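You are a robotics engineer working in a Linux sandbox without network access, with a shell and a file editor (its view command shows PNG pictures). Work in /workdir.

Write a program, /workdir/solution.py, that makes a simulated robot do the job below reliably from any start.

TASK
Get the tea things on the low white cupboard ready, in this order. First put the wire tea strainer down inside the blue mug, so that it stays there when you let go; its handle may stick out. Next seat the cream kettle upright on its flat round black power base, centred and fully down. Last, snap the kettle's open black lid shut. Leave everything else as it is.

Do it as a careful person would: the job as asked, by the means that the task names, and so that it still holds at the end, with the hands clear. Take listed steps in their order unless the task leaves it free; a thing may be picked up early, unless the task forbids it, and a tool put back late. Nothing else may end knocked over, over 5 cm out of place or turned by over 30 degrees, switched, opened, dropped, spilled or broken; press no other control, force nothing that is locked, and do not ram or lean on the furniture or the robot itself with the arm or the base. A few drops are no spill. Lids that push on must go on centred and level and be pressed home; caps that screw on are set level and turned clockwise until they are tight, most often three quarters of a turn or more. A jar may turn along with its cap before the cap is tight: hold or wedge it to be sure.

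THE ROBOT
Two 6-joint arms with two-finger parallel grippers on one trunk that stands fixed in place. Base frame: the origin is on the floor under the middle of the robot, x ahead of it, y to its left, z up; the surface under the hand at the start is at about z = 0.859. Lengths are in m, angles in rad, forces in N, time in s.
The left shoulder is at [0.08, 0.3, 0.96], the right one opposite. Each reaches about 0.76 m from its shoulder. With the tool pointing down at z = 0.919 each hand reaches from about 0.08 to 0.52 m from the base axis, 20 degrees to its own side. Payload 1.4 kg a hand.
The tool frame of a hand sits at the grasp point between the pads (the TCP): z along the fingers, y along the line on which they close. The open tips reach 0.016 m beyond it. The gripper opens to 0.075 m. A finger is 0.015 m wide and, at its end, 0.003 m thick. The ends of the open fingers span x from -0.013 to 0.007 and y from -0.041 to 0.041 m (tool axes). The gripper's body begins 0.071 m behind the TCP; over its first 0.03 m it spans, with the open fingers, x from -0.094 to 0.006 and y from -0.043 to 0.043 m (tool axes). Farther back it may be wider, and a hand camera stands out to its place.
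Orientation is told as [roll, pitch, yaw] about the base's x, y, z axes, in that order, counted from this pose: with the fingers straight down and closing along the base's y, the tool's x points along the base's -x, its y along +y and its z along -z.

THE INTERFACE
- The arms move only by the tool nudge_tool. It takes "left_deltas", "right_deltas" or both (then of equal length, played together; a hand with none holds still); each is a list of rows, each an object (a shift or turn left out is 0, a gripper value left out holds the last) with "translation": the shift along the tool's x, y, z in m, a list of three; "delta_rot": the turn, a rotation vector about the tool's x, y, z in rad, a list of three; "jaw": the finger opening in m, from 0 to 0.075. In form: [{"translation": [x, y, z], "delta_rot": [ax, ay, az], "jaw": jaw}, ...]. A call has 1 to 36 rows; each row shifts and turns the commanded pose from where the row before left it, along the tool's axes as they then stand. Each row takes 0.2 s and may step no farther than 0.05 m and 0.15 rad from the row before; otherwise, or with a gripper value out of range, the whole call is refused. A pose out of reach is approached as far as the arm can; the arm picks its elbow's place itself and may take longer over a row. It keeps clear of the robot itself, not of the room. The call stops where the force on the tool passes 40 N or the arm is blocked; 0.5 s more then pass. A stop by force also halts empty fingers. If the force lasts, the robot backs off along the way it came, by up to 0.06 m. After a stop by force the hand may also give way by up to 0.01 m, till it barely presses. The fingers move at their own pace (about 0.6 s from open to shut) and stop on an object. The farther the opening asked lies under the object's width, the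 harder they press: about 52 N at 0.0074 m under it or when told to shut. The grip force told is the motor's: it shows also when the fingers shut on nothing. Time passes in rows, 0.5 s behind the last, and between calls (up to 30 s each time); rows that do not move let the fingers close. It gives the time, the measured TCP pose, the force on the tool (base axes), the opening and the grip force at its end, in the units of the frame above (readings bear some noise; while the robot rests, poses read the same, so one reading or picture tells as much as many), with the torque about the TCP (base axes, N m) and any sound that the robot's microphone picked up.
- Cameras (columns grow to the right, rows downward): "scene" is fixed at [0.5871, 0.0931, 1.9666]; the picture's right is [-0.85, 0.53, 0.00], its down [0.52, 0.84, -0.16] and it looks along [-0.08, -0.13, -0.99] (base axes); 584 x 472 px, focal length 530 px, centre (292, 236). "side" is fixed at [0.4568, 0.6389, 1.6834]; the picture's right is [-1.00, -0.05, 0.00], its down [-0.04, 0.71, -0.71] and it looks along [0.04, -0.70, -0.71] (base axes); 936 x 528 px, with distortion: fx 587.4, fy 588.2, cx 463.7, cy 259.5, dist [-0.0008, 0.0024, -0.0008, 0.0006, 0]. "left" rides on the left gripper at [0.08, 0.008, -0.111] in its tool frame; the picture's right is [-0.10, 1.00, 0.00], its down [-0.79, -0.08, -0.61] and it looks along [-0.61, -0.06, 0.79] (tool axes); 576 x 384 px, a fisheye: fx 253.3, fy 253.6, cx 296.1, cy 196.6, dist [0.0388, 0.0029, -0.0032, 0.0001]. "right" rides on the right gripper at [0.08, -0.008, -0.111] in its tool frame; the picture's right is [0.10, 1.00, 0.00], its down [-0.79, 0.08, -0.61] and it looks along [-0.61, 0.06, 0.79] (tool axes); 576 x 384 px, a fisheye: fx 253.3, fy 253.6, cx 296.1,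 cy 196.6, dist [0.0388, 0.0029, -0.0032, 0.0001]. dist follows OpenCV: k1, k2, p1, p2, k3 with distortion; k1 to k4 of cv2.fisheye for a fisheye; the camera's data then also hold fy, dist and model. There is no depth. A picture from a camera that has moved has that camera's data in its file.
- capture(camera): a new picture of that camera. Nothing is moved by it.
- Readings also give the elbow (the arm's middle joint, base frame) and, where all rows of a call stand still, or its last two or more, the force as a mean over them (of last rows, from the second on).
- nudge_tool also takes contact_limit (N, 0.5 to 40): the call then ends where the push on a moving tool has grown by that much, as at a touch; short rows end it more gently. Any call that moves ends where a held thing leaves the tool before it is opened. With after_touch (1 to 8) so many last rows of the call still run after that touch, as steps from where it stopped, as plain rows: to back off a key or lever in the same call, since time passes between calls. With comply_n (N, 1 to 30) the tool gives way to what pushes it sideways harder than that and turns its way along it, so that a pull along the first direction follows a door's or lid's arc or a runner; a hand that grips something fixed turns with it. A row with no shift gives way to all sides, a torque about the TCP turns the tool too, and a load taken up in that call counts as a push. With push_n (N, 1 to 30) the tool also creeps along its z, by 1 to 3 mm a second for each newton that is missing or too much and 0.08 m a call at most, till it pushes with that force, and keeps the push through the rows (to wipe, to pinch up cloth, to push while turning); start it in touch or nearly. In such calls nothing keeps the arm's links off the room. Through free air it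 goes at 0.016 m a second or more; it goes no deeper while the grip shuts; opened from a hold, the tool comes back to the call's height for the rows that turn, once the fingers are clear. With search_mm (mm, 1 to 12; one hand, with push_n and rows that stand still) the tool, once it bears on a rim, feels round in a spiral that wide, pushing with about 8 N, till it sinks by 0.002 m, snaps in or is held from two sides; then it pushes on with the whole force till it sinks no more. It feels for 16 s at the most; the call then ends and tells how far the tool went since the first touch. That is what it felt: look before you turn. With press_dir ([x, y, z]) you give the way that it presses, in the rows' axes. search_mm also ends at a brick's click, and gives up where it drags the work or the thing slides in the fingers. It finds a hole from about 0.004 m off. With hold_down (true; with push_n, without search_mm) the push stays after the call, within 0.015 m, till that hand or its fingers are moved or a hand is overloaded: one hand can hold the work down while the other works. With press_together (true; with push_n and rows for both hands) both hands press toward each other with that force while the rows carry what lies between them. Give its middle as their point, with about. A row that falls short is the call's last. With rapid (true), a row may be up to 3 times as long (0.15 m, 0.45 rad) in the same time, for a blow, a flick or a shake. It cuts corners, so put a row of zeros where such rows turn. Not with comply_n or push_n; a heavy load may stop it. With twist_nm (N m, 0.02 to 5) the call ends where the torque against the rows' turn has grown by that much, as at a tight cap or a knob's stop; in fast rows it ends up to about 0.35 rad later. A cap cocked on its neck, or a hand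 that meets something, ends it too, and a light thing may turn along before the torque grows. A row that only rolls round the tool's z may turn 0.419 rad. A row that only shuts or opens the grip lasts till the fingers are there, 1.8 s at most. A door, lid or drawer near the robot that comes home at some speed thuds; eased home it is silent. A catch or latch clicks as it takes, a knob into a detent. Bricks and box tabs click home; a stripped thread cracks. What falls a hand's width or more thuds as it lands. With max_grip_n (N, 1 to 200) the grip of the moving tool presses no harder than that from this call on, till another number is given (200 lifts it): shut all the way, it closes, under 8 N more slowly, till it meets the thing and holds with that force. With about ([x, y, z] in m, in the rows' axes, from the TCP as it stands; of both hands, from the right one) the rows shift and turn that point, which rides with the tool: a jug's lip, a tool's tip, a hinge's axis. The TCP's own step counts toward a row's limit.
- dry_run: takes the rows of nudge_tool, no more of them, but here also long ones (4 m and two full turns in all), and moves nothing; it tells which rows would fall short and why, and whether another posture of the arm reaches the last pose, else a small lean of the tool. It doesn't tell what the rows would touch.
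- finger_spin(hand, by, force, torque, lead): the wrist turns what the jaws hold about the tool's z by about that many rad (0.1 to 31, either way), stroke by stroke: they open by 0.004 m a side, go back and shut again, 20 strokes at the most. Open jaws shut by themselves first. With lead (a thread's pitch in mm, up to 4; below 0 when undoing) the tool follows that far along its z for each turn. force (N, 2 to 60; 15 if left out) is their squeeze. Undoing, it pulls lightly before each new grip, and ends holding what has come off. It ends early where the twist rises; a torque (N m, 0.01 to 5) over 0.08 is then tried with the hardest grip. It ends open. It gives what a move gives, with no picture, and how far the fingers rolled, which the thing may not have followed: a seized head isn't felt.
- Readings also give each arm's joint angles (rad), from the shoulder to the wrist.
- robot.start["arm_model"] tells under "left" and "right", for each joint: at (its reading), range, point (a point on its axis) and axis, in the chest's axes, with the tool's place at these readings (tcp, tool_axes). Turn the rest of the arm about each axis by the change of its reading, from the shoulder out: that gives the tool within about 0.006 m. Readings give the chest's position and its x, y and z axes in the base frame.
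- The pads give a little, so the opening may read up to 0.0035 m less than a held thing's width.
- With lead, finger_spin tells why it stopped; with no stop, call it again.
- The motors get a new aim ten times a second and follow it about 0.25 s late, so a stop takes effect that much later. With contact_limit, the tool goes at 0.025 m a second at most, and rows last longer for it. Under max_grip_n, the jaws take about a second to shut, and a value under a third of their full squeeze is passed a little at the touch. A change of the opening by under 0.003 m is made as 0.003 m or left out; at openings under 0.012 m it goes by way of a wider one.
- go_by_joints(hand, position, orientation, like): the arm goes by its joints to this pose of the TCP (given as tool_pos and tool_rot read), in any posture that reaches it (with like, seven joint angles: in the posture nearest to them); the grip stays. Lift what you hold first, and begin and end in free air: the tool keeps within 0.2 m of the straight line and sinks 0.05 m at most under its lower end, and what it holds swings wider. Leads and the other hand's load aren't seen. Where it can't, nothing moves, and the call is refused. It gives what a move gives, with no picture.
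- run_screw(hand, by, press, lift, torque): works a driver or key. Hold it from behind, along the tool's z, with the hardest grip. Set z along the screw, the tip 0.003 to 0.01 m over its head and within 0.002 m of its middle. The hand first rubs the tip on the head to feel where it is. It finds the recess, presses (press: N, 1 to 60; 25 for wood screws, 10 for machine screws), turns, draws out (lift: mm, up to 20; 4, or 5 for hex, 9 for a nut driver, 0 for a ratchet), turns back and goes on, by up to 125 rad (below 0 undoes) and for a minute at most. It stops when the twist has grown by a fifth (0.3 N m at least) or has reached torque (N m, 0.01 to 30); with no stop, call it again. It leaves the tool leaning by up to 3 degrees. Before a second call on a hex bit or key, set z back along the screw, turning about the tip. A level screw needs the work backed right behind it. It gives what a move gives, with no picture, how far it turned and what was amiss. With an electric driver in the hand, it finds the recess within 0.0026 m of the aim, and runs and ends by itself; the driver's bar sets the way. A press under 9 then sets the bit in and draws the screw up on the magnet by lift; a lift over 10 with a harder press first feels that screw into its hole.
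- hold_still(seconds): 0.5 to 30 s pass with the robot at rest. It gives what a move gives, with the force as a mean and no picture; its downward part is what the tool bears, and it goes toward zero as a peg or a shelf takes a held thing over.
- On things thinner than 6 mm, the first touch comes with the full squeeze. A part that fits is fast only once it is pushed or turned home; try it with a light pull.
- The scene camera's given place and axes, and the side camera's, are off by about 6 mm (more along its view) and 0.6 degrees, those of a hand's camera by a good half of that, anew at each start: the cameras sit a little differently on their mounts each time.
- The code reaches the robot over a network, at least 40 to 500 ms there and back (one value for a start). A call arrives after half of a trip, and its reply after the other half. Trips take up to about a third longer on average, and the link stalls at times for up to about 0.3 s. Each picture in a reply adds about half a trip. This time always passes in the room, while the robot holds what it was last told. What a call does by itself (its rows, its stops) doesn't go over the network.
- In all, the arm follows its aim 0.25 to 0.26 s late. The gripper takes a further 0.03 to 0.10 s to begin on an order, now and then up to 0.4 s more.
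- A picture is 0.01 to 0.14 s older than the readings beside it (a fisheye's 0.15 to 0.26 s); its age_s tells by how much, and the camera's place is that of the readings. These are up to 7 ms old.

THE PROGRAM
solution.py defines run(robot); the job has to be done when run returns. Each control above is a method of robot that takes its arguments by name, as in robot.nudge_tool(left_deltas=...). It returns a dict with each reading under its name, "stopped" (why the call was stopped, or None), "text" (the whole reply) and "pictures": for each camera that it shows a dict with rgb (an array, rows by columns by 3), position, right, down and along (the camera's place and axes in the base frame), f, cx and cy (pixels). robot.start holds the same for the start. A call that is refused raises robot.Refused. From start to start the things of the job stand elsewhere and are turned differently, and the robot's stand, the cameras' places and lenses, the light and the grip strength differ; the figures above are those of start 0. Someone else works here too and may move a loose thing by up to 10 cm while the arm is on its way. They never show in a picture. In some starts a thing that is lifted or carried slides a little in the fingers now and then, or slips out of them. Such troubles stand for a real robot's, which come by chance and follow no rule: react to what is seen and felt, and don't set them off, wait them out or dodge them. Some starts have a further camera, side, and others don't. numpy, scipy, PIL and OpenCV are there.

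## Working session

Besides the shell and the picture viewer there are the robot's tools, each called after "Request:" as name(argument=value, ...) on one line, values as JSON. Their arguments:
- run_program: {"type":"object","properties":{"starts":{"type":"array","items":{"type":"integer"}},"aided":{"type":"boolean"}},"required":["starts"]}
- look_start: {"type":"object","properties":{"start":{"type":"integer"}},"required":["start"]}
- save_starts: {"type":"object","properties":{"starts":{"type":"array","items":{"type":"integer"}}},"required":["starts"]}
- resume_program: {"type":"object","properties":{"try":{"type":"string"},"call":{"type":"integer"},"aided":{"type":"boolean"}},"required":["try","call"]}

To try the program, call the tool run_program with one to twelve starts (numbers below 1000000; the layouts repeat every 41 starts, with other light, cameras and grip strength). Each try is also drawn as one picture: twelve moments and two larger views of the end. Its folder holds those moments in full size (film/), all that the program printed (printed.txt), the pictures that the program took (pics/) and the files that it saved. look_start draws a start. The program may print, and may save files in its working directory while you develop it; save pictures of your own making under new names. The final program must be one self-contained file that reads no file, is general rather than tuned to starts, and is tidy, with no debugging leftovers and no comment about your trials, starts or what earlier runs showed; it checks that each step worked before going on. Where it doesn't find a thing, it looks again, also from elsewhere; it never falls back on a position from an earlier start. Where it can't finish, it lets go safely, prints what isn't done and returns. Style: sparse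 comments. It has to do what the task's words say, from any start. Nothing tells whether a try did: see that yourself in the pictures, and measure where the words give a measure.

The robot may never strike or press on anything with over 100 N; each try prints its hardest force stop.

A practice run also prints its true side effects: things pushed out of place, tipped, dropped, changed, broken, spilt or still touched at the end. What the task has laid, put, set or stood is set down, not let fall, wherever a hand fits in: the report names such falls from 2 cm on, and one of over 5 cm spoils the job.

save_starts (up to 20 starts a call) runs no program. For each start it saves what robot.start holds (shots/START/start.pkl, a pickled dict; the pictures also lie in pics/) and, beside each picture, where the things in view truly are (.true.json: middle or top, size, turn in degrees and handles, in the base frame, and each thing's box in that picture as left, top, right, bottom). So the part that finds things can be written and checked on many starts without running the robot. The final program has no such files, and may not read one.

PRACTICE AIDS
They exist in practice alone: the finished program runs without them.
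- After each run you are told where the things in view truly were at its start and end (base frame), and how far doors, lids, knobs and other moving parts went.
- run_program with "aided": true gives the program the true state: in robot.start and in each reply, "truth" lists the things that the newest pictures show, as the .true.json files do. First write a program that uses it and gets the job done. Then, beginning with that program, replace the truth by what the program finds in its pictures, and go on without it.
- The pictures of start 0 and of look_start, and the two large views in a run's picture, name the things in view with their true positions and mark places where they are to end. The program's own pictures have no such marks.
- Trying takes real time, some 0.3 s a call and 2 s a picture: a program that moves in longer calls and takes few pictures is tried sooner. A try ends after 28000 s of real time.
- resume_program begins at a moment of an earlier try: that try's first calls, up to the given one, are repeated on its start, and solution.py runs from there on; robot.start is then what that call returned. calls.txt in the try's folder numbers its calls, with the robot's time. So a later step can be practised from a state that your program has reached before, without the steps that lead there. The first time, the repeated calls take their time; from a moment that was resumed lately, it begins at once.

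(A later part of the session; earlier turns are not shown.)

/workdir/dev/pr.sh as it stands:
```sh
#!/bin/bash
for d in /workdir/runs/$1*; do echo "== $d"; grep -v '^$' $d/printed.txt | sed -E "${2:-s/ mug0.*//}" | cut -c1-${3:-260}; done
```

Request:
run_program(starts=[2], aided=true)

```text
start 2: the program ran to its end; ended at 58 s after 43 calls; force stops 0; side effects: none; picture: runs/015_start2/film.png
truly, at the start (base frame, m): tea strainer middle [0.454, -0.141, 0.884], turned 173.0 degrees; mug top [0.622, -0.15, 0.867], turned 2.0 degrees; kettle middle [0.519, 0.02, 0.958], turned -180.0 degrees; kettle base top [0.716, 0.159, 0.877], turned -14.0 degrees; kettle lid middle [0.497, 0.019, 1.116], turned to 81.9 degrees (shut 0.0, open 82.0); blender speed dial middle [0.477, -0.34, 0.945], turned to 0.0 degrees (shut 0.0, open 120.0); kettle switch middle [0.495, 0.117, 0.882], turned to -0.0 degrees (shut 0.0, open 14.0); right cupboard door middle [0.367, -0.294, 0.67], turned to 0.0 degrees (shut 0.0, open 108.0); left cupboard door middle [0.367, 0.154, 0.67], turned to 0.0 degrees (shut 0.0, open 108.0); blender middle [0.57, -0.34, 0.935], turned -90.0 degrees; blender jug middle [0.57, -0.365, 1.113], turned -90.0 degrees; kettle base middle [0.716, 0.159, 0.871], turned -14.0 degrees; mug middle [0.64, -0.149, 0.907], turned 2.0 degrees; blender lid middle [0.57, -0.34, 1.222], turned -90.0 degrees; kettle base cord middle [0.812, 0.154, 0.897]
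truly, at the end (base frame, m): tea strainer middle [0.453, -0.148, 0.884], turned 163.0 degrees; mug top [0.635, -0.178, 0.867], turned 14.0 degrees; kettle middle [0.527, -0.092, 0.958], turned -179.0 degrees; kettle base top [0.716, 0.159, 0.877], turned -14.0 degrees; kettle lid middle [0.505, -0.092, 1.116], turned to 82.0 degrees (shut 0.0, open 82.0); kettle switch middle [0.501, 0.005, 0.882], turned to 0.0 degrees (shut 0.0, open 14.0); kettle base middle [0.716, 0.159, 0.871], turned -14.0 degrees; kettle base plug middle [0.828, 0.06, 1.02], turned -90.0 degrees; kettle base cord middle [0.812, 0.154, 0.897]; mug middle [0.653, -0.173, 0.907], turned 14.0 degrees; blender speed dial middle [0.477, -0.34, 0.945], turned to 0.0 degrees (shut 0.0, open 120.0); blender jug middle [0.57, -0.365, 1.113], turned -90.0 degrees; blender lid middle [0.57, -0.34, 1.222], turned -90.0 degrees; blender middle [0.57, -0.34, 0.935], turned -90.0 degrees; blender plug middle [0.828, -0.2, 1.02], turned -90.0 degrees; blender cord middle [0.762, -0.24, 0.889]
truly, parts that move: kettle lid turns from 0 (shut) to 82 (open) degrees: 81.9 at the start, 81.8 to 82 on the way, 82 at the end; blender speed dial turns from 0 (shut) to 120 (open) degrees: 0 at the start, 0 to 0 on the way, 0 at the end; kettle switch turns from 0 (shut) to 14 (open) degrees: -0 at the start, -0 to -0 on the way, 0 at the end; right cupboard door turns from 0 (shut) to 108 (open) degrees: 0 at the start, 0 to 0 on the way, 0 at the end; left cupboard door turns from 0 (shut) to 108 (open) degrees: 0 at the start, 0 to 0 on the way, 0 at the end
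 0.8821] [3.8, -1.5, 1.4] 
unload 4 dt1.4 err 0.009 rot 0.07 [ -6.  20. -13.   1.  72.  18.] [0.6146 0.2984 0.8848] [-5.9, 1.2, -1.6] 
there and stay 13 dt3.3 err 0.017 rot 0.08 [-14.  65. -46.  19.  67.  11.] [0.6129 0.1651 0.899 ] [-4.9, 4.5, -0.5] 
unload 4 dt1.4 err 0.006 rot 0.06 [-14.  45. -48.  16.  69.   7.] [0.6091 0.1645 0.9036] [3.1, 0.5, -1.3] 
brisk 3 dt1.2 err 0.038 rot 0.11 [ -14.  125. -103.   79.   62.   -7.] [0.6116 0.0316 0.9366] [-4.2, 3.4, 1.9] 
zero 1 dt0.9 err 0.025 rot 0.08 [-13. 101. -91.  47.  63.  -7.] [0.6067 0.0341 0.9233] [-5.6, 5.1, 0.5] 
zero 8 dt2.3 err 0.025 rot 0.08 [-13. 104. -97.  49.  63.  -7.] [0.6066 0.0341 0.9233] [-4.8, 4.8, -0.8] 
unload 4 dt1.4 err 0.008 rot 0.06 [-14.  49. -62.  37.  63.  -8.] [0.6003 0.039  0.9255] [4.9, -2.5, -2.3] 
 3 dt1.3 err 0.015 rot 0.07 [  -6.  133. -195.  100.   58.   -1.] [0.599  0.0636 0.9366] [9.1, -7.7, 2.2] 
 3 dt1.0 err 0.019 rot 0.08 [ -9.  34. -93. 122.  60.  -4.] [0.5985 0.0664 0.9959] [-7.1, 3.2, -1.9]
```

```bash
cd /workdir; dev/pr.sh 015
```

```text
== /workdir/runs/015_start2
1  ket0.76/0.7
touch 2 dt1.0 err 0.027 rot 0.06 [-34. -15.  14.   2. -38. -25.] [0.6024 0.3901 0.8479] [6.9, 6.1, -1.3] 
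step 1 dt0.9 err 0.036 rot 0.09 [-44. -15.  15.   2. -62. -36.] [0.6023 0.3901 0.8481] [5.4, 7.7, -1.3] 
step 1 dt0.8 err 0.046 rot 0.12 [-56. -15.  15.   5. -82. -44.] [0.6022 0.3901 0.8482] [5.0, 8.8, -1.0] 
step 1 dt0.9 err 0.056 rot 0.15 [ -67.  -15.   16.    6. -103.  -53.] [0.6022 0.3901 0.8489] [3.1, 10.9, -0.8] 
step 1 dt0.9 err 0.065 rot 0.18 [ -75.  -12.   17.    7. -128.  -59.] [0.6026 0.3892 0.8506] [1.4, 13.2, -0.2] 
step 1 dt0.8 err 0.075 rot 0.21 [ -85.  -11.   15.   11. -149.  -68.] [0.6026 0.3885 0.8513] [0.1, 13.3, -1.1] 
step 1 dt0.8 err 0.084 rot 0.24 [ -94.   -8.   15.   11. -171.  -75.] [0.6029 0.3873 0.8532] [2.4, 15.6, 0.8] 
step 1 dt0.9 err 0.092 rot 0.27 [-102.   -5.   18.    8. -194.  -78.] [0.6037 0.3855 0.856 ] [0.1, 16.9, 0.5] 
step 1 dt0.8 err 0.101 rot 0.30 [-114.   -5.   17.    8. -210.  -89.] [0.6035 0.385  0.8564] [0.9, 17.4, 1.5] 
step 1 dt0.9 err 0.105 rot 0.33 [-112.    7.   19.    9. -240.  -78.] [0.6063 0.3783 0.8642] [0.0, 16.5, 3.7] 
step 1 dt0.9 err 0.114 rot 0.35 [-123.    7.   17.   13. -252.  -89.] [0.6067 0.3769 0.8644] [1.6, 19.0, 2.6] 
step 1 dt0.8 err 0.123 rot 0.37 [-136.    9.   12.   17. -264.  -99.] [0.6066 0.376  0.8647] [0.6, 21.1, 1.0] 
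step 1 dt0.9 err 0.133 rot 0.39 [-148.   10.    7.   22. -281. -108.] [0.6065 0.3756 0.865 ] [2.6, 22.9, -0.4] 
step 1 dt0.8 err 0.142 rot 0.42 [-158.    8.    3.   27. -302. -115.] [0.6065 0.375  0.8646] [-3.9, 23.6, 0.3] 
step 1 dt1.4 err 0.161 rot 0.51 [-167.   11.   -3.   34. -386. -146.] [0.6039 0.3842 0.8684] [-6.9, 0.4, 2.6] row 1 (left hand): the arm was blocked 
unload 4 dt1.4 err 0.001 rot 0.01 [-5.  1.  2. -3. 15.  5.] [0.6043 0.3847 0.8685] [-0.4, 0.9, 0.1] 
load 3 dt1.3 err 0.022 rot 0.07 [-25.  13.  -5.  36. -32.  -5.] [0.6081 0.3272 0.8799] [-0.3, 3.2, 0.9] 
small 0 1 dt0.8 err 0.020 rot 0.06 [-24.  13.  -3.  34. -26.  -4.] [0.6086 0.3255 0.8799] [-0.7, 3.3, 1.2] 
small 0.002 1 dt0.9 err 0.020 rot 0.06 [-26.  16.  -4.  33. -11.   0.] [0.6091 0.3224 0.8803] [3.2, 2.4, 0.9] 
small -0.002 1 dt0.9 err 0.017 rot 0.05 [-22.  15.   0.  28.  -1.   4.] [0.61   0.3203 0.8803] [1.0, 1.8, 0.7] 
small -0.002 1 dt0.8 err 0.016 rot 0.05 [-18.  14.   3.  26.  -3.   7.] [0.6101 0.3203 0.8802] [1.0, 2.7, -0.2] 
small 0.002 1 dt0.9 err 0.017 rot 0.05 [-21.  15.   2.  27.   2.   4.] [0.6102 0.3198 0.8803] [0.8, 1.8, 0.4] 
small -0.01 1 dt0.8 err 0.014 rot 0.05 [-7. 15.  6. 18.  7. 15.] [0.6105 0.3206 0.8805] [0.9, 0.0, 1.0] 
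unload 4 dt1.4 err 0.006 rot 0.06 [ -7.  17. -15.   7.  59.  17.] [0.6107 0.3147 0.882 ] [-4.1, 0.9, -1.1] 
there and back 24 dt5.5 err 0.014 rot 0.08 [  4.   5.  10. -11.  66.  32.] [0.6142 0.3068 0.8821] [3.8, -1.5, 1.4] 
unload 4 dt1.4 err 0.009 rot 0.07 [ -6.  20. -13.   1.  72.  18.] [0.6146 0.2984 0.8848] [-5.9, 1.2, -1.6] 
there and stay 13 dt3.3 err 0.017 rot 0.08 [-14.  65. -46.  19.  67.  11.] [0.6129 0.1651 0.899 ] [-4.9, 4.5, -0.5] 
unload 4 dt1.4 err 0.006 rot 0.06 [-14.  45. -48.  16.  69.   7.] [0.6091 0.1645 0.9036] [3.1, 0.5, -1.3] 
brisk 3 dt1.2 err 0.038 rot 0.11 [ -14.  125. -103.   79.   62.   -7.] [0.6116 0.0316 0.9366] [-4.2, 3.4, 1.9] 
zero 1 dt0.9 err 0.025 rot 0.08 [-13. 101. -91.  47.  63.  -7.] [0.6067 0.0341 0.9233] [-5.6, 5.1, 0.5] 
zero 8 dt2.3 err 0.025 rot 0.08 [-13. 104. -97.  49.  63.  -7.] [0.6066 0.0341 0.9233] [-4.8, 4.8, -0.8] 
unload 4 dt1.4 err 0.008 rot 0.06 [-14.  49. -62.  37.  63.  -8.] [0.6003 0.039  0.9255] [4.9, -2.5, -2.3] 
 3 dt1.3 err 0.015 rot 0.07 [  -6.  133. -195.  100.   58.   -1.] [0.599  0.0636 0.9366] [9.1, -7.7, 2.2] 
 3 dt1.0 err 0.019 rot 0.08 [ -9.  34. -93. 122.  60.  -4.] [0.5985 0.0664 0.9959] [-7.1, 3.2, -1.9] 
```

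```bash
cd /workdir; ls; wc -l src/*.py dev/*.py; cat src/a_kin.py src/b_world.py
```

```text
__pycache__
dev
pics
runs
shots
solution.py
src
start0
  137 src/a_kin.py
  128 src/b_world.py
  174 src/c_shapes.py
  124 src/d_picture.py
  233 src/e_sight.py
  121 src/f_body.py
   11 dev/armprobe.py
   23 dev/common.py
   17 dev/crop.py
   41 dev/devlib.py
   18 dev/errmodel.py
   39 dev/exp1.py
   33 dev/exp2.py
   25 dev/exp3.py
   27 dev/exp4.py
   47 dev/fingerfit.py
   21 dev/handview.py
   13 dev/kin0.py
   18 dev/load.py
   12 dev/mont.py
   16 dev/rect.py
   54 dev/shapefit.py
  107 dev/shapefit_lib.py
   16 dev/t_detect.py
   23 dev/t_hand.py
   15 dev/table.py
    7 dev/vs.py
 1500 total
import cv2
import numpy as np
from scipy.spatial.transform import Rotation

TABLE = 0.86
UP = np.array([0.0, 0.0, 1.0])
SIDE = {"left": 1, "right": -1}

# ---------------------------------------------------------------- geometry


def unit(v):
    v = np.asarray(v, float)
    return v / np.maximum(np.linalg.norm(v, axis=-1, keepdims=True), 1e-9)


def turn(vector):
    return Rotation.from_rotvec(vector).as_matrix()


def turn_of(matrix):
    return Rotation.from_matrix(matrix).as_rotvec()


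def heading(angle):
    angle = np.asarray(angle, float)
    return np.stack([np.cos(angle), np.sin(angle), 0 * angle], -1)


def wrap(angle):
    return (angle + np.pi) % (2 * np.pi) - np.pi


def pose(position, axes):
    position, axes = np.asarray(position, float), np.asarray(axes, float)
    T = np.zeros(np.broadcast_shapes(position.shape[:-1], axes.shape[:-2]) + (4, 4))
    T[..., :3, :3], T[..., :3, 3], T[..., 3, 3] = axes, position, 1
    return T


def place(T, points):
    return np.asarray(points, float) @ np.swapaxes(T[..., :3, :3], -1, -2) + T[..., None, :3, 3]


def spot(T, point):
    return T[..., :3, :3] @ np.asarray(point, float) + T[..., :3, 3]


def shifted(T, vector):
    return pose(T[..., :3, 3] + vector, T[..., :3, :3])


def standing(x, y, yaw=0.0):
    return pose([x, y, TABLE], turn(UP * yaw))


def tool_axes(yaw, dip, roll=0.0):
    """Fingers point along the heading yaw, dip below level; with no roll the camera hangs below."""
    yaw, dip, roll = np.broadcast_arrays(yaw, dip, roll)
    c, s = np.cos(dip)[..., None], np.sin(dip)[..., None]
    z = heading(yaw) * c - UP * s
    x = -heading(yaw) * s - UP * c
    x = x * np.cos(roll)[..., None] + np.cross(z, x) * np.sin(roll)[..., None]
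    return np.stack([x, np.cross(z, x), z], -1)


def between(A, B, step=0.03, angle=0.1):
    """Poses on the straight way from A (left out) to B."""
    w, d = turn_of(A[:3, :3].T @ B[:3, :3]), B[:3, 3] - A[:3, 3]
    n = max(1, int(np.ceil(max(np.linalg.norm(d) / step, np.linalg.norm(w) / angle))))
    k = np.arange(1, n + 1)[:, None] / n
    return pose(A[:3, 3] + k * d, A[:3, :3] @ turn(k * w))


# ---------------------------------------------------------------- arm kinematics

UPPER, FORE, WRIST, ELBOW_KINK = 0.264, 0.2523, 0.074, 0.24
WRIST_IN_TOOL = np.array([-0.044, 0.0, -0.1663])
Q_LOW = np.array([-2.0, -1.53, 0.40, -1.535, -1.535, -2.059])
Q_HIGH = np.array([2.0, 2.05, 3.05, 1.535, 1.535, 2.059])


def arm_root(hand):
    return np.array([0.06, 0.3 * SIDE[hand], 0.96])


def forward(hand, q):
    """Tool pose, and shoulder, elbow, wrist pitch joint, wrist centre and wrist motor direction."""
    q = np.moveaxis(np.asarray(q, float), -1, 0)
    out, across = heading(q[0]), heading(q[0] + np.pi / 2)

    def ray(a):
        return out * np.sin(a)[..., None] + UP * np.cos(a)[..., None]

    pitch = q[1] + q[2] + q[3]
    shoulder = arm_root(hand) + 0.02 * out
    elbow = shoulder + UPPER * ray(q[1])
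    knuckle = elbow + FORE * ray(q[1] + q[2] - ELBOW_KINK)
    wrist = knuckle + WRIST * ray(pitch)
    z = ray(pitch) * np.cos(q[4])[..., None] + across * np.sin(q[4])[..., None]
    x0 = ray(pitch + np.pi / 2)
    x = x0 * np.cos(q[5])[..., None] + np.cross(z, x0) * np.sin(q[5])[..., None]
    axes = np.stack([x, np.cross(z, x), z], -1)
    return pose(wrist - axes @ WRIST_IN_TOOL, axes), (shoulder, elbow, knuckle, wrist, -x0)


def inverse(hand, T):
    """Joint angles and their least distance from a limit (below 0: out of reach)."""
    x, z = T[..., :3, 0], T[..., :3, 2]
    w = spot(T, WRIST_IN_TOOL) - arm_root(hand)
    yaw = np.arctan2(w[..., 1], w[..., 0])
    out = heading(yaw)
    pitch = np.arctan2((z * out).sum(-1), z[..., 2]) % (2 * np.pi)
    swing = np.arcsin(np.clip((z * heading(yaw + np.pi / 2)).sum(-1), -1, 1))
    x0 = out * np.cos(pitch)[..., None] - UP * np.sin(pitch)[..., None]
    roll = np.arctan2((np.cross(x0, x) * z).sum(-1), (x0 * x).sum(-1))
    r = np.hypot(w[..., 0], w[..., 1]) - 0.02 - WRIST * np.sin(pitch)
    h = w[..., 2] - WRIST * np.cos(pitch)
    bend = np.arccos(np.clip((r * r + h * h - UPPER**2 - FORE**2) / (2 * UPPER * FORE), -1, 1))
    lift = np.arctan2(r, h) - np.arctan2(FORE * np.sin(bend), UPPER + FORE * np.cos(bend))
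    q = np.stack([yaw, lift, bend + ELBOW_KINK, pitch - lift - bend - ELBOW_KINK, swing, roll], -1)
    return q, np.minimum(q - Q_LOW, Q_HIGH - q).min(-1)


def read_pose(reply, hand):
    axes = Rotation.from_euler("xyz", reply[hand + "_tool_rot"]).as_matrix() @ np.diag([-1.0, 1, -1])
    return pose(reply[hand + "_tool_pos"], axes)


def rows_along(start, path):
    rows = []
    for A, B in zip([start, *path[:-1]], path):
        step = np.linalg.inv(A) @ B
        rows.append({"translation": step[:3, 3].tolist(), "delta_rot": turn_of(step[:3, :3]).tolist()})
    return rows


# ---------------------------------------------------------------- keeping clear


def _hand_balls():
    balls = [(0.0, 0.0, -0.12, 0.010), (0.03, 0.0, -0.12, 0.010), (0.055, 0.0, -0.12, 0.010), (0.087, 0.0, -0.12, 0.022)]
    balls += [(x, y, -0.086, 0.019) for x in (-0.078, -0.044, -0.01) for y in (-0.028, 0.0, 0.028)]
    balls += [(-0.044, 0.0, z, 0.033) for z in (-0.115, -0.14, -0.166)]
    return np.array(balls)


HAND_BALLS = _hand_balls()
FINGER_BALLS = np.array([(-0.002, 0.002, 0.011, 0.005), (-0.004, 0.003, -0.002, 0.008), (-0.008, 0.006, -0.018, 0.011),
                         (-0.005, 0.009, -0.036, 0.012), (-0.022, 0.006, -0.036, 0.011), (-0.008, 0.012, -0.056, 0.015),
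                         (-0.036, 0.01, -0.056, 0.013), (-0.06, 0.006, -0.061, 0.010), (-0.083, 0.006, -0.064, 0.010)])


def robot_balls(hand, q, jaw, load=None):
    """Centres and radii of balls round the arm, then the fingers, then what is carried."""
    T, (shoulder, elbow, knuckle, wrist, motor) = forward(hand, q)
    arm = [(shoulder + (elbow - shoulder) * k, 0.04) for k in (0.5, 0.75, 1)]
    arm += [(elbow + (knuckle - elbow) * k, 0.045) for k in (0.17, 0.34, 0.5, 0.67, 0.84, 1)]
    arm += [((knuckle + wrist) / 2, 0.038), (wrist + 0.04 * motor, 0.037), (wrist + 0.07 * motor, 0.038)]
    finger = FINGER_BALLS + [0, jaw / 2, 0, 0]
    tool = np.vstack([HAND_BALLS, finger, finger * [1, -1, 1, 1]] + ([] if load is None else [load]))
    centres = np.concatenate([np.stack([c for c, _ in arm], -2), place(T, tool[:, :3])], -2)
    return centres, np.r_[[r for _, r in arm], tool[:, 3]]


FIRST_FINGER_BALL = 12 + len(HAND_BALLS)


def from_can(p, radius, low, high, at=(0.0, 0.0)):
    side = np.hypot(p[..., 0] - at[0], p[..., 1] - at[1]) - radius
    over = np.maximum(p[..., 2] - high, low - p[..., 2])
    return np.hypot(np.maximum(side, 0), np.maximum(over, 0)) + np.minimum(np.maximum(side, over), 0)


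def from_bar(p, a, b, radius):
    a, d = np.asarray(a, float), np.subtract(b, a)
    k = np.clip((p - a) @ d / (d @ d), 0, 1)
    return np.linalg.norm(p - a - k[..., None] * d, axis=-1) - radius


def from_part(name, p):
    """Distance of points, given in a thing's own frame, from one of its parts."""
    if name == "kettle":
        body = from_can(p, np.interp(p[..., 2], [0.05, 0.2], [0.079, 0.064]), 0, 0.2)
        spout = from_bar(p, (-0.05, 0, 0.17), (-0.07, 0, 0.19), 0.012)
        return np.minimum(np.minimum(body, spout), from_bar(p, (0.035, -0.06, 0.024), (0.058, -0.1, 0.024), 0.016))
    if name == "kettle handle":
        corners = [(0.06, 0, 0.176), (0.122, 0, 0.172), (0.126, 0, 0.056), (0.07, 0, 0.05)]
        return np.min([from_bar(p, a, b, 0.013) for a, b in zip(corners, corners[1:])], 0)
    if name == "kettle lid":
        disc = from_can(p[..., [1, 2, 0]], 0.064, 0.043, 0.07, (0.0, 0.26))
        return np.minimum(disc, from_bar(p, (0.06, 0, 0.263), (0.078, 0, 0.265), 0.013))
    if name == "mug":
        return np.minimum(from_can(p, 0.04, 0, 0.095), from_bar(p, (0.062, 0, 0.035), (0.062, 0, 0.065), 0.016))
    if name == "base":
        return from_can(p, 0.09, 0, 0.026)
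    if name == "blender":
        body = np.minimum(from_can(p, 0.086, 0, 0.14), from_can(p, 0.075, 0, 0.385))
        dial = from_bar(p, (-0.07, 0, 0.085), (-0.082, 0, 0.085), 0.026)
        return np.minimum(np.minimum(body, dial), from_bar(p, (0, -0.105, 0.23), (0, -0.105, 0.33), 0.02))
    raise KeyError(name)


class Room:
    """What the arms have to keep clear of; the poses of things are in the base frame."""

    def __init__(self):
        self.things = {}
        self.wall = 0.9
        self.lid_open = True
        self.extra = []

    def distance(self, p, skip=()):
        gaps = [self.wall - p[..., 0], from_can(p, 0.04, 0, 2.0),
                np.hypot(np.maximum(p[..., 0] - 0.17, 0), np.maximum(p[..., 2] - 0.9, 0))]
        if "table" not in skip:
            gaps.append(p[..., 2] - TABLE)
        for name in ("kettle", "kettle handle", "kettle lid", "mug", "base", "blender"):
            T = self.things.get(name.split()[0])
            if T is not None and name not in skip and (self.lid_open or name != "kettle lid"):
                gaps.append(from_part(name, (p - T[:3, 3]) @ T[:3, :3]))
        gaps += [from_bar(p, *bar) for bar in self.extra]
        return np.min(gaps, 0)

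    def clearance(self, hand, q, jaw, load=None, touch=(), skip=()):
        """Least gap round the arm; fingers and load may meet the parts in touch, everything those in skip."""
        centres, radii = robot_balls(hand, q, jaw, load)
        n = FIRST_FINGER_BALL
        arm = self.distance(centres[..., :n, :], skip) - radii[:n]
        tips = self.distance(centres[..., n:, :], (*skip, *touch)) - radii[n:]
        return np.minimum(arm.min(-1), tips.min(-1))


def joint_line(a, b, step=0.04):
    n = max(1, int(np.ceil(np.abs(b - a).max() / step)))
    return a + (b - a) * np.arange(1, n + 1)[:, None] / n


def find_way(gap, start, goal, rng, want=0.03):
    """Joint path with the best blend of shortness and room; gap(q) tells the room at each posture."""
    ends = gap(np.stack([start, goal]))

    def rate(stops):
        path = np.vstack([joint_line(a, b) for a, b in zip([start, *stops], [*stops, goal])])
        away = np.stack([np.abs(path - start).max(1), np.abs(path - goal).max(1)], 1)
        need = np.minimum(want, (np.minimum(ends, want) - 0.003 + 0.05 * away).min(1))
        short = np.maximum(need - gap(path), 0).max()
        return 0.04 * len(path) + 400 * short, short, path

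    best, stops = rate([]), []
    for attempt in range(700):
        if best[1] == 0 and (not stops or attempt > 120):
            break
        if stops and attempt % 3:
            trial = [s + rng.normal(0, rng.choice([0.05, 0.2]), 6) for s in stops]
        else:
            shares = np.sort(rng.uniform(0.1, 0.9, rng.integers(1, 3)))
            trial = [start + k * (goal - start) + rng.normal(0, 0.4, 6) for k in shares]
        trial = [np.clip(s, Q_LOW + 0.08, Q_HIGH - 0.08) for s in trial]
        rated = rate(trial)
        if rated[0] < best[0]:
            best, stops = rated, trial
    return best[2] if best[1] < 0.4 * want else None
```

```bash
cd /workdir; cat src/c_shapes.py src/d_picture.py
```

```text
# ---------------------------------------------------------------- outlines
# An outline is a table of edge points: place, tangent, outward direction and kind.
# A thing's frame stands on the surface with x toward its handle; the strainer's lies in its ring, x away from the handle.

DARK, BLUE, CREAM, WIRE = range(4)
X_AXIS, Y_AXIS = np.eye(3)[:2]
HINGE = np.array([0.062, 0.0, 0.199])
LID_OPEN = 1.43
RING_RADIUS, STRAINER_LENGTH = 0.0335, 0.14
BASE_FLOOR, MUG_FLOOR, MUG_HEIGHT = 0.018, 0.007, 0.095
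CUPBOARD_FRONT, CUPBOARD_BACK = -0.1936, 0.27


def edges(points, along, outward, kind, keep=True):
    n = len(points)
    table = np.hstack([points, np.broadcast_to(along, (n, 3)), np.broadcast_to(outward, (n, 3)), np.full((n, 1), kind)])
    return table[np.broadcast_to(keep, n)]


def moved_edges(T, table):
    axes = T[:3, :3].T
    return np.hstack([place(T, table[:, :3]), table[:, 3:6] @ axes, table[:, 6:9] @ axes, table[:, 9:]])


def circle(radius, z, n=40):
    a = (np.arange(n) + 0.5) * 2 * np.pi / n
    return heading(a) * radius + UP * z, heading(a + np.pi / 2), heading(a)


def line(a, b, outward, kind, n):
    a, d = np.asarray(a, float), np.subtract(b, a)
    return edges(a + d * ((np.arange(n) + 0.5) / n)[:, None], unit(d), outward, kind)


def facing(eye, points, normals):
    return (unit(eye - points) * normals).sum(1)


def flanks(eye, heights, radii, kind, n):
    z = np.linspace(heights[0] + 0.01, heights[-1] - 0.012, n)
    r = np.interp(z, heights, radii)
    slope = (np.interp(z + 1e-3, heights, radii) - r)[:, None] / 1e-3
    c = (r + slope[:, 0] * (eye[2] - z)) / max(np.hypot(eye[0], eye[1]), 1e-6)
    outs = [heading(np.arctan2(eye[1], eye[0]) + s * np.arccos(np.clip(c, -1, 1))) for s in (1, -1)]
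    return [edges(o * r[:, None] + UP * z[:, None], o * slope + UP, o - UP * slope, kind, np.abs(c) < 0.9) for o in outs]


def tube(eye, path, radius, kind):
    middle = np.insert(np.array(path, float), 1, 0, axis=1)
    along = unit(np.gradient(middle, axis=0))
    across = np.cross(along, unit(eye - middle))
    keep = np.linalg.norm(across, axis=1) > 0.4
    return [edges(middle + s * radius * unit(across), along, s * unit(across), kind, keep) for s in (1, -1)]


def lid_pose(angle):
    return pose(HINGE, turn(Y_AXIS * angle)) @ pose([-0.06, 0, 0], np.eye(3))


def lid_outline(eye, angle):
    """The lid as a lens, without its tip and hinge."""
    T, half = lid_pose(angle), np.array([0.0592, 0.0592, 0.0085])
    view = unit(spot(np.linalg.inv(T), eye) / half)
    u = unit(np.cross(view, [0.3, 0.2, 1]))
    _, along, out = circle(1, 0, 36)
    basis = np.stack([u, np.cross(view, u), view])
    along, out = along @ basis, out @ basis
    keep = (np.abs(out[:, 1]) > 0.4) | (np.abs(out[:, 2]) > 0.5)
    return moved_edges(T, edges(out * half + [0, 0, 0.001], unit(along * half), unit(out / half), DARK, keep))


def kettle_outline(eye, lid):
    p, t, o = circle(0.078, 0.0, 56)
    front = facing(eye, p, o) > 0.15
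    parts = [edges(p, t, -UP, DARK, front), edges(circle(0.0787, 0.0137, 56)[0], t, UP, DARK, front)]
    parts += flanks(eye, [0.015, 0.04, 0.08, 0.19], [0.0787, 0.077, 0.0726, 0.0594], CREAM, 12)
    if lid > 0.5 and eye[2] > 0.3:
        p, t, o = circle(0.0556, 0.19)
        parts.append(edges(p, t, o, DARK, (o[:, 0] > -0.72) & (o[:, 0] < 0.75)))
    path = [(0.078, 0.177), (0.088, 0.178), (0.098, 0.178), (0.107, 0.174), (0.115, 0.167), (0.12, 0.157)]
    path += [(0.1216 + 0.0051 * k, 0.146 - 0.076 * k) for k in np.linspace(0, 1, 9)]
    path += [(0.1255, 0.061), (0.1205, 0.052), (0.112, 0.0445), (0.102, 0.041), (0.092, 0.039)]
    parts += tube(eye, path, 0.0106, DARK)
    parts.append(lid_outline(eye, lid))
    if eye[2] > 0.3:
        near, far, half, z = 0.099, 0.123, 0.0125, 0.026
        paddle = [line((near, s * half, z), (far, s * half, z), s * Y_AXIS, DARK, 3) for s in (1, -1)]
        paddle.append(line((far, -half, z), (far, half, z), X_AXIS, DARK, 3))
        parts.append(moved_edges(pose([0, 0, 0], turn(-1.047 * UP)), np.vstack(paddle)))
    return parts


def mug_outline(eye):
    p, t, o = circle(0.036, 0.0, 28)
    front = facing(eye, p, o) > 0.15
    parts = [edges(p, t, -UP, BLUE, front), edges(circle(0.0382, 0.0922, 28)[0], t, UP, BLUE, front)]
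    parts += flanks(eye, [0, 0.095], [0.0362, 0.0384], BLUE, 7)
    parts += tube(eye, [(0.047, 0.078), (0.055, 0.078), (0.063, 0.073), (0.069, 0.064), (0.071, 0.054),
                        (0.069, 0.044), (0.062, 0.035), (0.052, 0.029)], 0.0065, BLUE)
    if unit(eye)[2] > 0.8:
        parts.append(edges(circle(0.0372, 0.094, 28)[0], t, -o, DARK))
        p = circle(0.031, 0.009, 28)[0]
        at_rim = p + (eye - p) * (MUG_HEIGHT - 0.009) / (eye[2] - 0.009)
        parts.append(edges(p, t, o, DARK, np.hypot(at_rim[:, 0], at_rim[:, 1]) < 0.032))
    return parts


def base_outline(eye):
    p, t, o = circle(0.0892, 0.0, 64)
    front = facing(eye, p, o)
    return [edges(p, t, o, DARK, front > 0), edges(circle(0.0897, 0.0186, 64)[0], t, o, DARK, front <= 0)]


def strainer_outline():
    parts = [edges(*circle(RING_RADIUS, 0, 44), WIRE)]
    for s in (1, -1):
        parts.append(line((-0.038, s * 0.0075, -0.001), (-0.085, s * 0.0061, -0.001), Y_AXIS, WIRE, 8))
        parts.append(line((-0.085, s * 0.0061, -0.001), (-0.133, s * 0.0075, -0.0015), Y_AXIS, WIRE, 8))
    p, t, o = circle(0.0075, -0.0015, 12)
    parts.append(edges(p + [0.0075 - STRAINER_LENGTH, 0, 0], t, o, WIRE, o[:, 0] < 0))
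    return parts


def blender_outline(eye):
    p, t, o = circle(0.0515, 0.148, 28)
    parts = [edges(p, t, -UP, DARK, facing(eye, p, o) > 0.15)]
    p, t, o = circle(0.0362, 0, 20)
    dial = moved_edges(pose([-0.08, 0, 0.0806], turn(-1.51 * Y_AXIS)), edges(p, t, o, DARK))
    parts.append(dial[unit(eye - dial[:, :3])[:, 0] < -0.4])
    parts.append(edges(*circle(0.0735, 0.356), DARK, eye[2] > 0.8))
    if eye[2] > 0.8:
        parts += [line((-0.085, -0.034, 0.081), (-0.085, 0.034, 0.081), -X_AXIS, DARK, 8)]
    parts.append(line((CUPBOARD_FRONT, -0.1, -0.003), (CUPBOARD_FRONT, 0.68, -0.003), X_AXIS, WIRE, 36))
    return parts


def finger_outline(hand):
    """The open fingers as the hand's own camera sees them."""
    lines = [((0.005, -0.0409, 0.0117), (0.005, -0.0449, -0.0102), -Y_AXIS),
             ((0.005, -0.0445, -0.0099), (0.005, -0.0619, -0.0515), -Y_AXIS),
             ((0.005, 0.0416, 0.011), (0.005, 0.0457, -0.0118), Y_AXIS),
             ((0.005, 0.0456, -0.0114), (0.005, 0.0611, -0.0483), Y_AXIS),
             ((0.005, 0.0615, -0.0491), (0.005, 0.0617, -0.0674), Y_AXIS),
             ((-0.0088, -0.0375, 0.0136), (-0.0495, -0.0375, -0.0458), Y_AXIS),
             ((-0.0036, 0.0375, 0.0152), (-0.0371, 0.0375, -0.0369), -Y_AXIS),
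             ((-0.0016, -0.0159, -0.071), (-0.0017, 0.002, -0.071), UP),
             ((0.005, 0.0083, -0.0636), (0.005, 0.0237, -0.0637), UP)]
    table = np.vstack([line(a, b, out, DARK, 7) for a, b, out in lines])
    table[:, [1, 4, 7]] *= SIDE[hand]
    return [table]


def gripper_hulls(jaw):
    hulls = [[(x, y, z) for x in (-0.095, 0.003) for y in (-0.047, 0.047) for z in (-0.068, -0.1)]]
    finger = [(0.005, 0, 0.016), (0.005, 0.003, 0.016), (-0.008, 0, 0.016), (0.005, 0.008, -0.011),
              (0.005, 0.024, -0.05), (0.005, 0.024, -0.068), (0.005, 0, -0.068), (-0.05, 0, -0.046), (-0.05, 0.02, -0.068)]
    hulls += [[(x, s * (jaw / 2 + y), z) for x, y, z in finger] for s in (1, -1)]
    return [np.array(h) for h in hulls]


def outline_parts(name, eye, lid=LID_OPEN):
    if name == "kettle":
        return kettle_outline(eye, lid)
    if name == "strainer":
        return strainer_outline()
    if name in SIDE:
        return finger_outline(name)
    return {"mug": mug_outline, "base": base_outline, "blender": blender_outline}[name](eye)


def outline(name, eye, lid=LID_OPEN):
    return np.vstack(outline_parts(name, eye, lid))


# ---------------------------------------------------------------- pictures


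class Picture:
    TURNS = 16

    def __init__(self, data):
        self.data = data
        self.fisheye = data.get("model") == "fisheye"
        axes = np.stack([data["right"], data["down"], data["along"]], 1)
        self.pose = pose(data["position"], Rotation.from_matrix(axes).as_matrix())
        rgb = data["rgb"].astype(np.float32)
        self.height, self.width = rgb.shape[:2]
        grey, soft = cv2.GaussianBlur(rgb.mean(2), (0, 0), 0.7), cv2.GaussianBlur(rgb, (0, 0), 0.9)
        self.light = np.log(grey + 12)
        self.blue = (soft[..., 2] - soft[..., 0]) / (soft.mean(2) + 12)
        self.free = np.zeros(grey.shape, np.uint8)
        self.free[4:-4, 4:-4] = 1
        if self.fisheye:
            rows, columns = np.indices(grey.shape)
            self.free[np.hypot(columns - data["cx"], rows - data["cy"]) > 1.1 * data["f"]] = 0
        lit = (grey > np.percentile(grey, 45)) & (self.free > 0)
        grain = [1.48 * np.median(np.abs(a[:, 2:] - a[:, :-2])[lit[:, 1:-1]]) for a in (self.light, self.blue)]
        self.scales = (max(0.2, 8 * grain[0]), max(0.12, 8 * grain[1]), max(0.035, 4 * grain[1]), max(0.05, 5 * grain[0]))
        self.maps = {}

    def pixels(self, points):
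        d = self.data
        x, y, z = np.moveaxis(points, -1, 0)
        if self.fisheye:
            r = np.hypot(x, y) + 1e-9
            a = np.minimum(np.arctan2(r, z), 1.6)
            k = d["dist"]
            m = a * (1 + a**2 * (k[0] + a**2 * (k[1] + a**2 * (k[2] + a**2 * k[3])))) / r
        else:
            m = 1 / np.maximum(z, 1e-3)
        return np.stack([d["cx"] - 0.5 + d["f"] * x * m, d["cy"] - 0.5 + d.get("fy", d["f"]) * y * m], -1)

    def cell(self, uv):
        return (np.clip(np.rint(uv[..., 1]), 0, self.height - 1).astype(int),
                np.clip(np.rint(uv[..., 0]), 0, self.width - 1).astype(int))

    def cover(self, points, margin):
        """Leave out of account what lies behind the hull of these points."""
        mask = np.zeros_like(self.free)
        points = np.vstack([(points + p) / 2 for p in points])
        cv2.fillConvexPoly(mask, cv2.convexHull(self.pixels(points).astype(np.int32)), 1)
        self.free &= 1 - cv2.dilate(mask, np.ones((2 * margin + 1,) * 2, np.uint8))

    def cover_balls(self, centres, radii):
        for centre, radius in zip(centres, radii):
            if centre[2] > 2 * radius:
                size = self.data["f"] * radius / (np.linalg.norm(centre) if self.fisheye else centre[2])
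                cv2.circle(self.free, tuple(int(v) for v in self.pixels(centre)), int(size + 2), 0, -1)

    def project(self, T, table):
        """Pixels of an outline and its outward normals there."""
        points, axes = place(T, table[:, :3]), np.swapaxes(T[..., :3, :3], -1, -2)
        uv = self.pixels(points)
        normal = unit(self.pixels(points + 1e-3 * table[:, 3:6] @ axes) - uv)[..., ::-1] * [-1, 1]
        out = self.pixels(points + 1e-3 * table[:, 6:9] @ axes) - uv
        return uv, normal * np.where((normal * out).sum(-1) < 0, -1, 1)[..., None]

    def strength(self, kind, sample):
        """Edge strength, 1 for a clear edge; sample(layer, k) reads a layer k pixels outward."""
        if kind == WIRE:
            a, b = sample(self.light, 1.8), sample(self.light, -1.8)
            value = np.abs(a + b - 2 * sample(self.light, 0)) - np.abs(a - b)
        else:
            layer = self.light if kind == DARK else self.blue
            value = (sample(layer, 1) - sample(layer, -1)) * (-1 if kind == BLUE else 1)
        return value / self.scales[kind]

    def edge_map(self, kind, spread):
        """For each direction, the strongest edge within about spread pixels."""
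        if (kind, spread) not in self.maps:
            if spread:
                disc = cv2.getStructuringElement(cv2.MORPH_ELLIPSE, (2 * spread + 1,) * 2)
                stack = [cv2.GaussianBlur(cv2.dilate(m, disc), (0, 0), 0.6 * spread) for m in self.edge_map(kind, 0)]
            else:
                stack = []
                for dx, dy, _ in heading(np.arange(self.TURNS) * 2 * np.pi / self.TURNS):
                    def sample(layer, k, along=0.0):
                        M = np.float32([[1, 0, along * dy - k * dx], [0, 1, -along * dx - k * dy]])
                        return cv2.warpAffine(layer, M, (self.width, self.height), borderMode=cv2.BORDER_REPLICATE)
                    value = self.strength(kind, sample)
                    value = np.minimum(sample(value, 0, 1.5), sample(value, 0, -1.5))
                    stack.append((np.clip(1.25 * value - 0.25, 0, 1) * 255 * self.free).astype(np.uint8))
            self.maps[kind, spread] = np.array(stack)
        return self.maps[kind, spread]

    def support(self, T, table, spread, unseen=0.25):
        """Mean edge strength along the outline for each of many poses in the camera's frame."""
        totals = []
        for batch in np.array_split(T, max(1, len(T) * len(table) // 200000)):
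            uv, normal = self.project(batch, table)
            way = np.rint(np.arctan2(normal[..., 1], normal[..., 0]) * self.TURNS / (2 * np.pi)).astype(int) % self.TURNS
            rows, columns = self.cell(uv)
            value = np.zeros(way.shape)
            for kind in np.unique(table[:, 9]).astype(int):
                m = table[:, 9] == kind
                value[:, m] = self.edge_map(kind, spread)[way[:, m], rows[:, m], columns[:, m]] / 255
            totals.append(np.where(self.free[rows, columns], value, unseen).mean(1))
        return np.concatenate(totals)

    def nearest_edges(self, uv, normal, kinds, reach):
        """Offset along each normal to the best edge within about reach pixels, and its clearness."""
        steps = np.arange(-reach - 1, reach + 1.01, 0.5)
        value = np.zeros((len(uv), len(steps)))
        for kind in np.unique(kinds).astype(int):
            m = kinds == kind

            def sample(layer, k):
                at = uv[m, None] + normal[m, None] * (steps + k)[:, None]
                return cv2.remap(layer, at.astype(np.float32), None, cv2.INTER_LINEAR, borderMode=cv2.BORDER_REPLICATE)
            value[m] = self.strength(kind, sample)
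        peak = (value[:, 1:-1] >= value[:, 2:]) & (value[:, 1:-1] > value[:, :-2])
        merit = peak * np.sqrt(np.maximum(value[:, 1:-1], 0)) * np.exp(-0.5 * (steps[1:-1] / reach) ** 2)
        i, n = merit.argmax(1) + 1, np.arange(len(uv))
        left, top, right = value[n, i - 1], value[n, i], value[n, i + 1]
        offset = steps[i] + 0.25 * np.clip((right - left) / np.maximum(2 * top - left - right, 1e-6), -1, 1)
        return offset, np.clip(1.5 * top - 0.45, 0, 1) * (merit.max(1) > 0)
```

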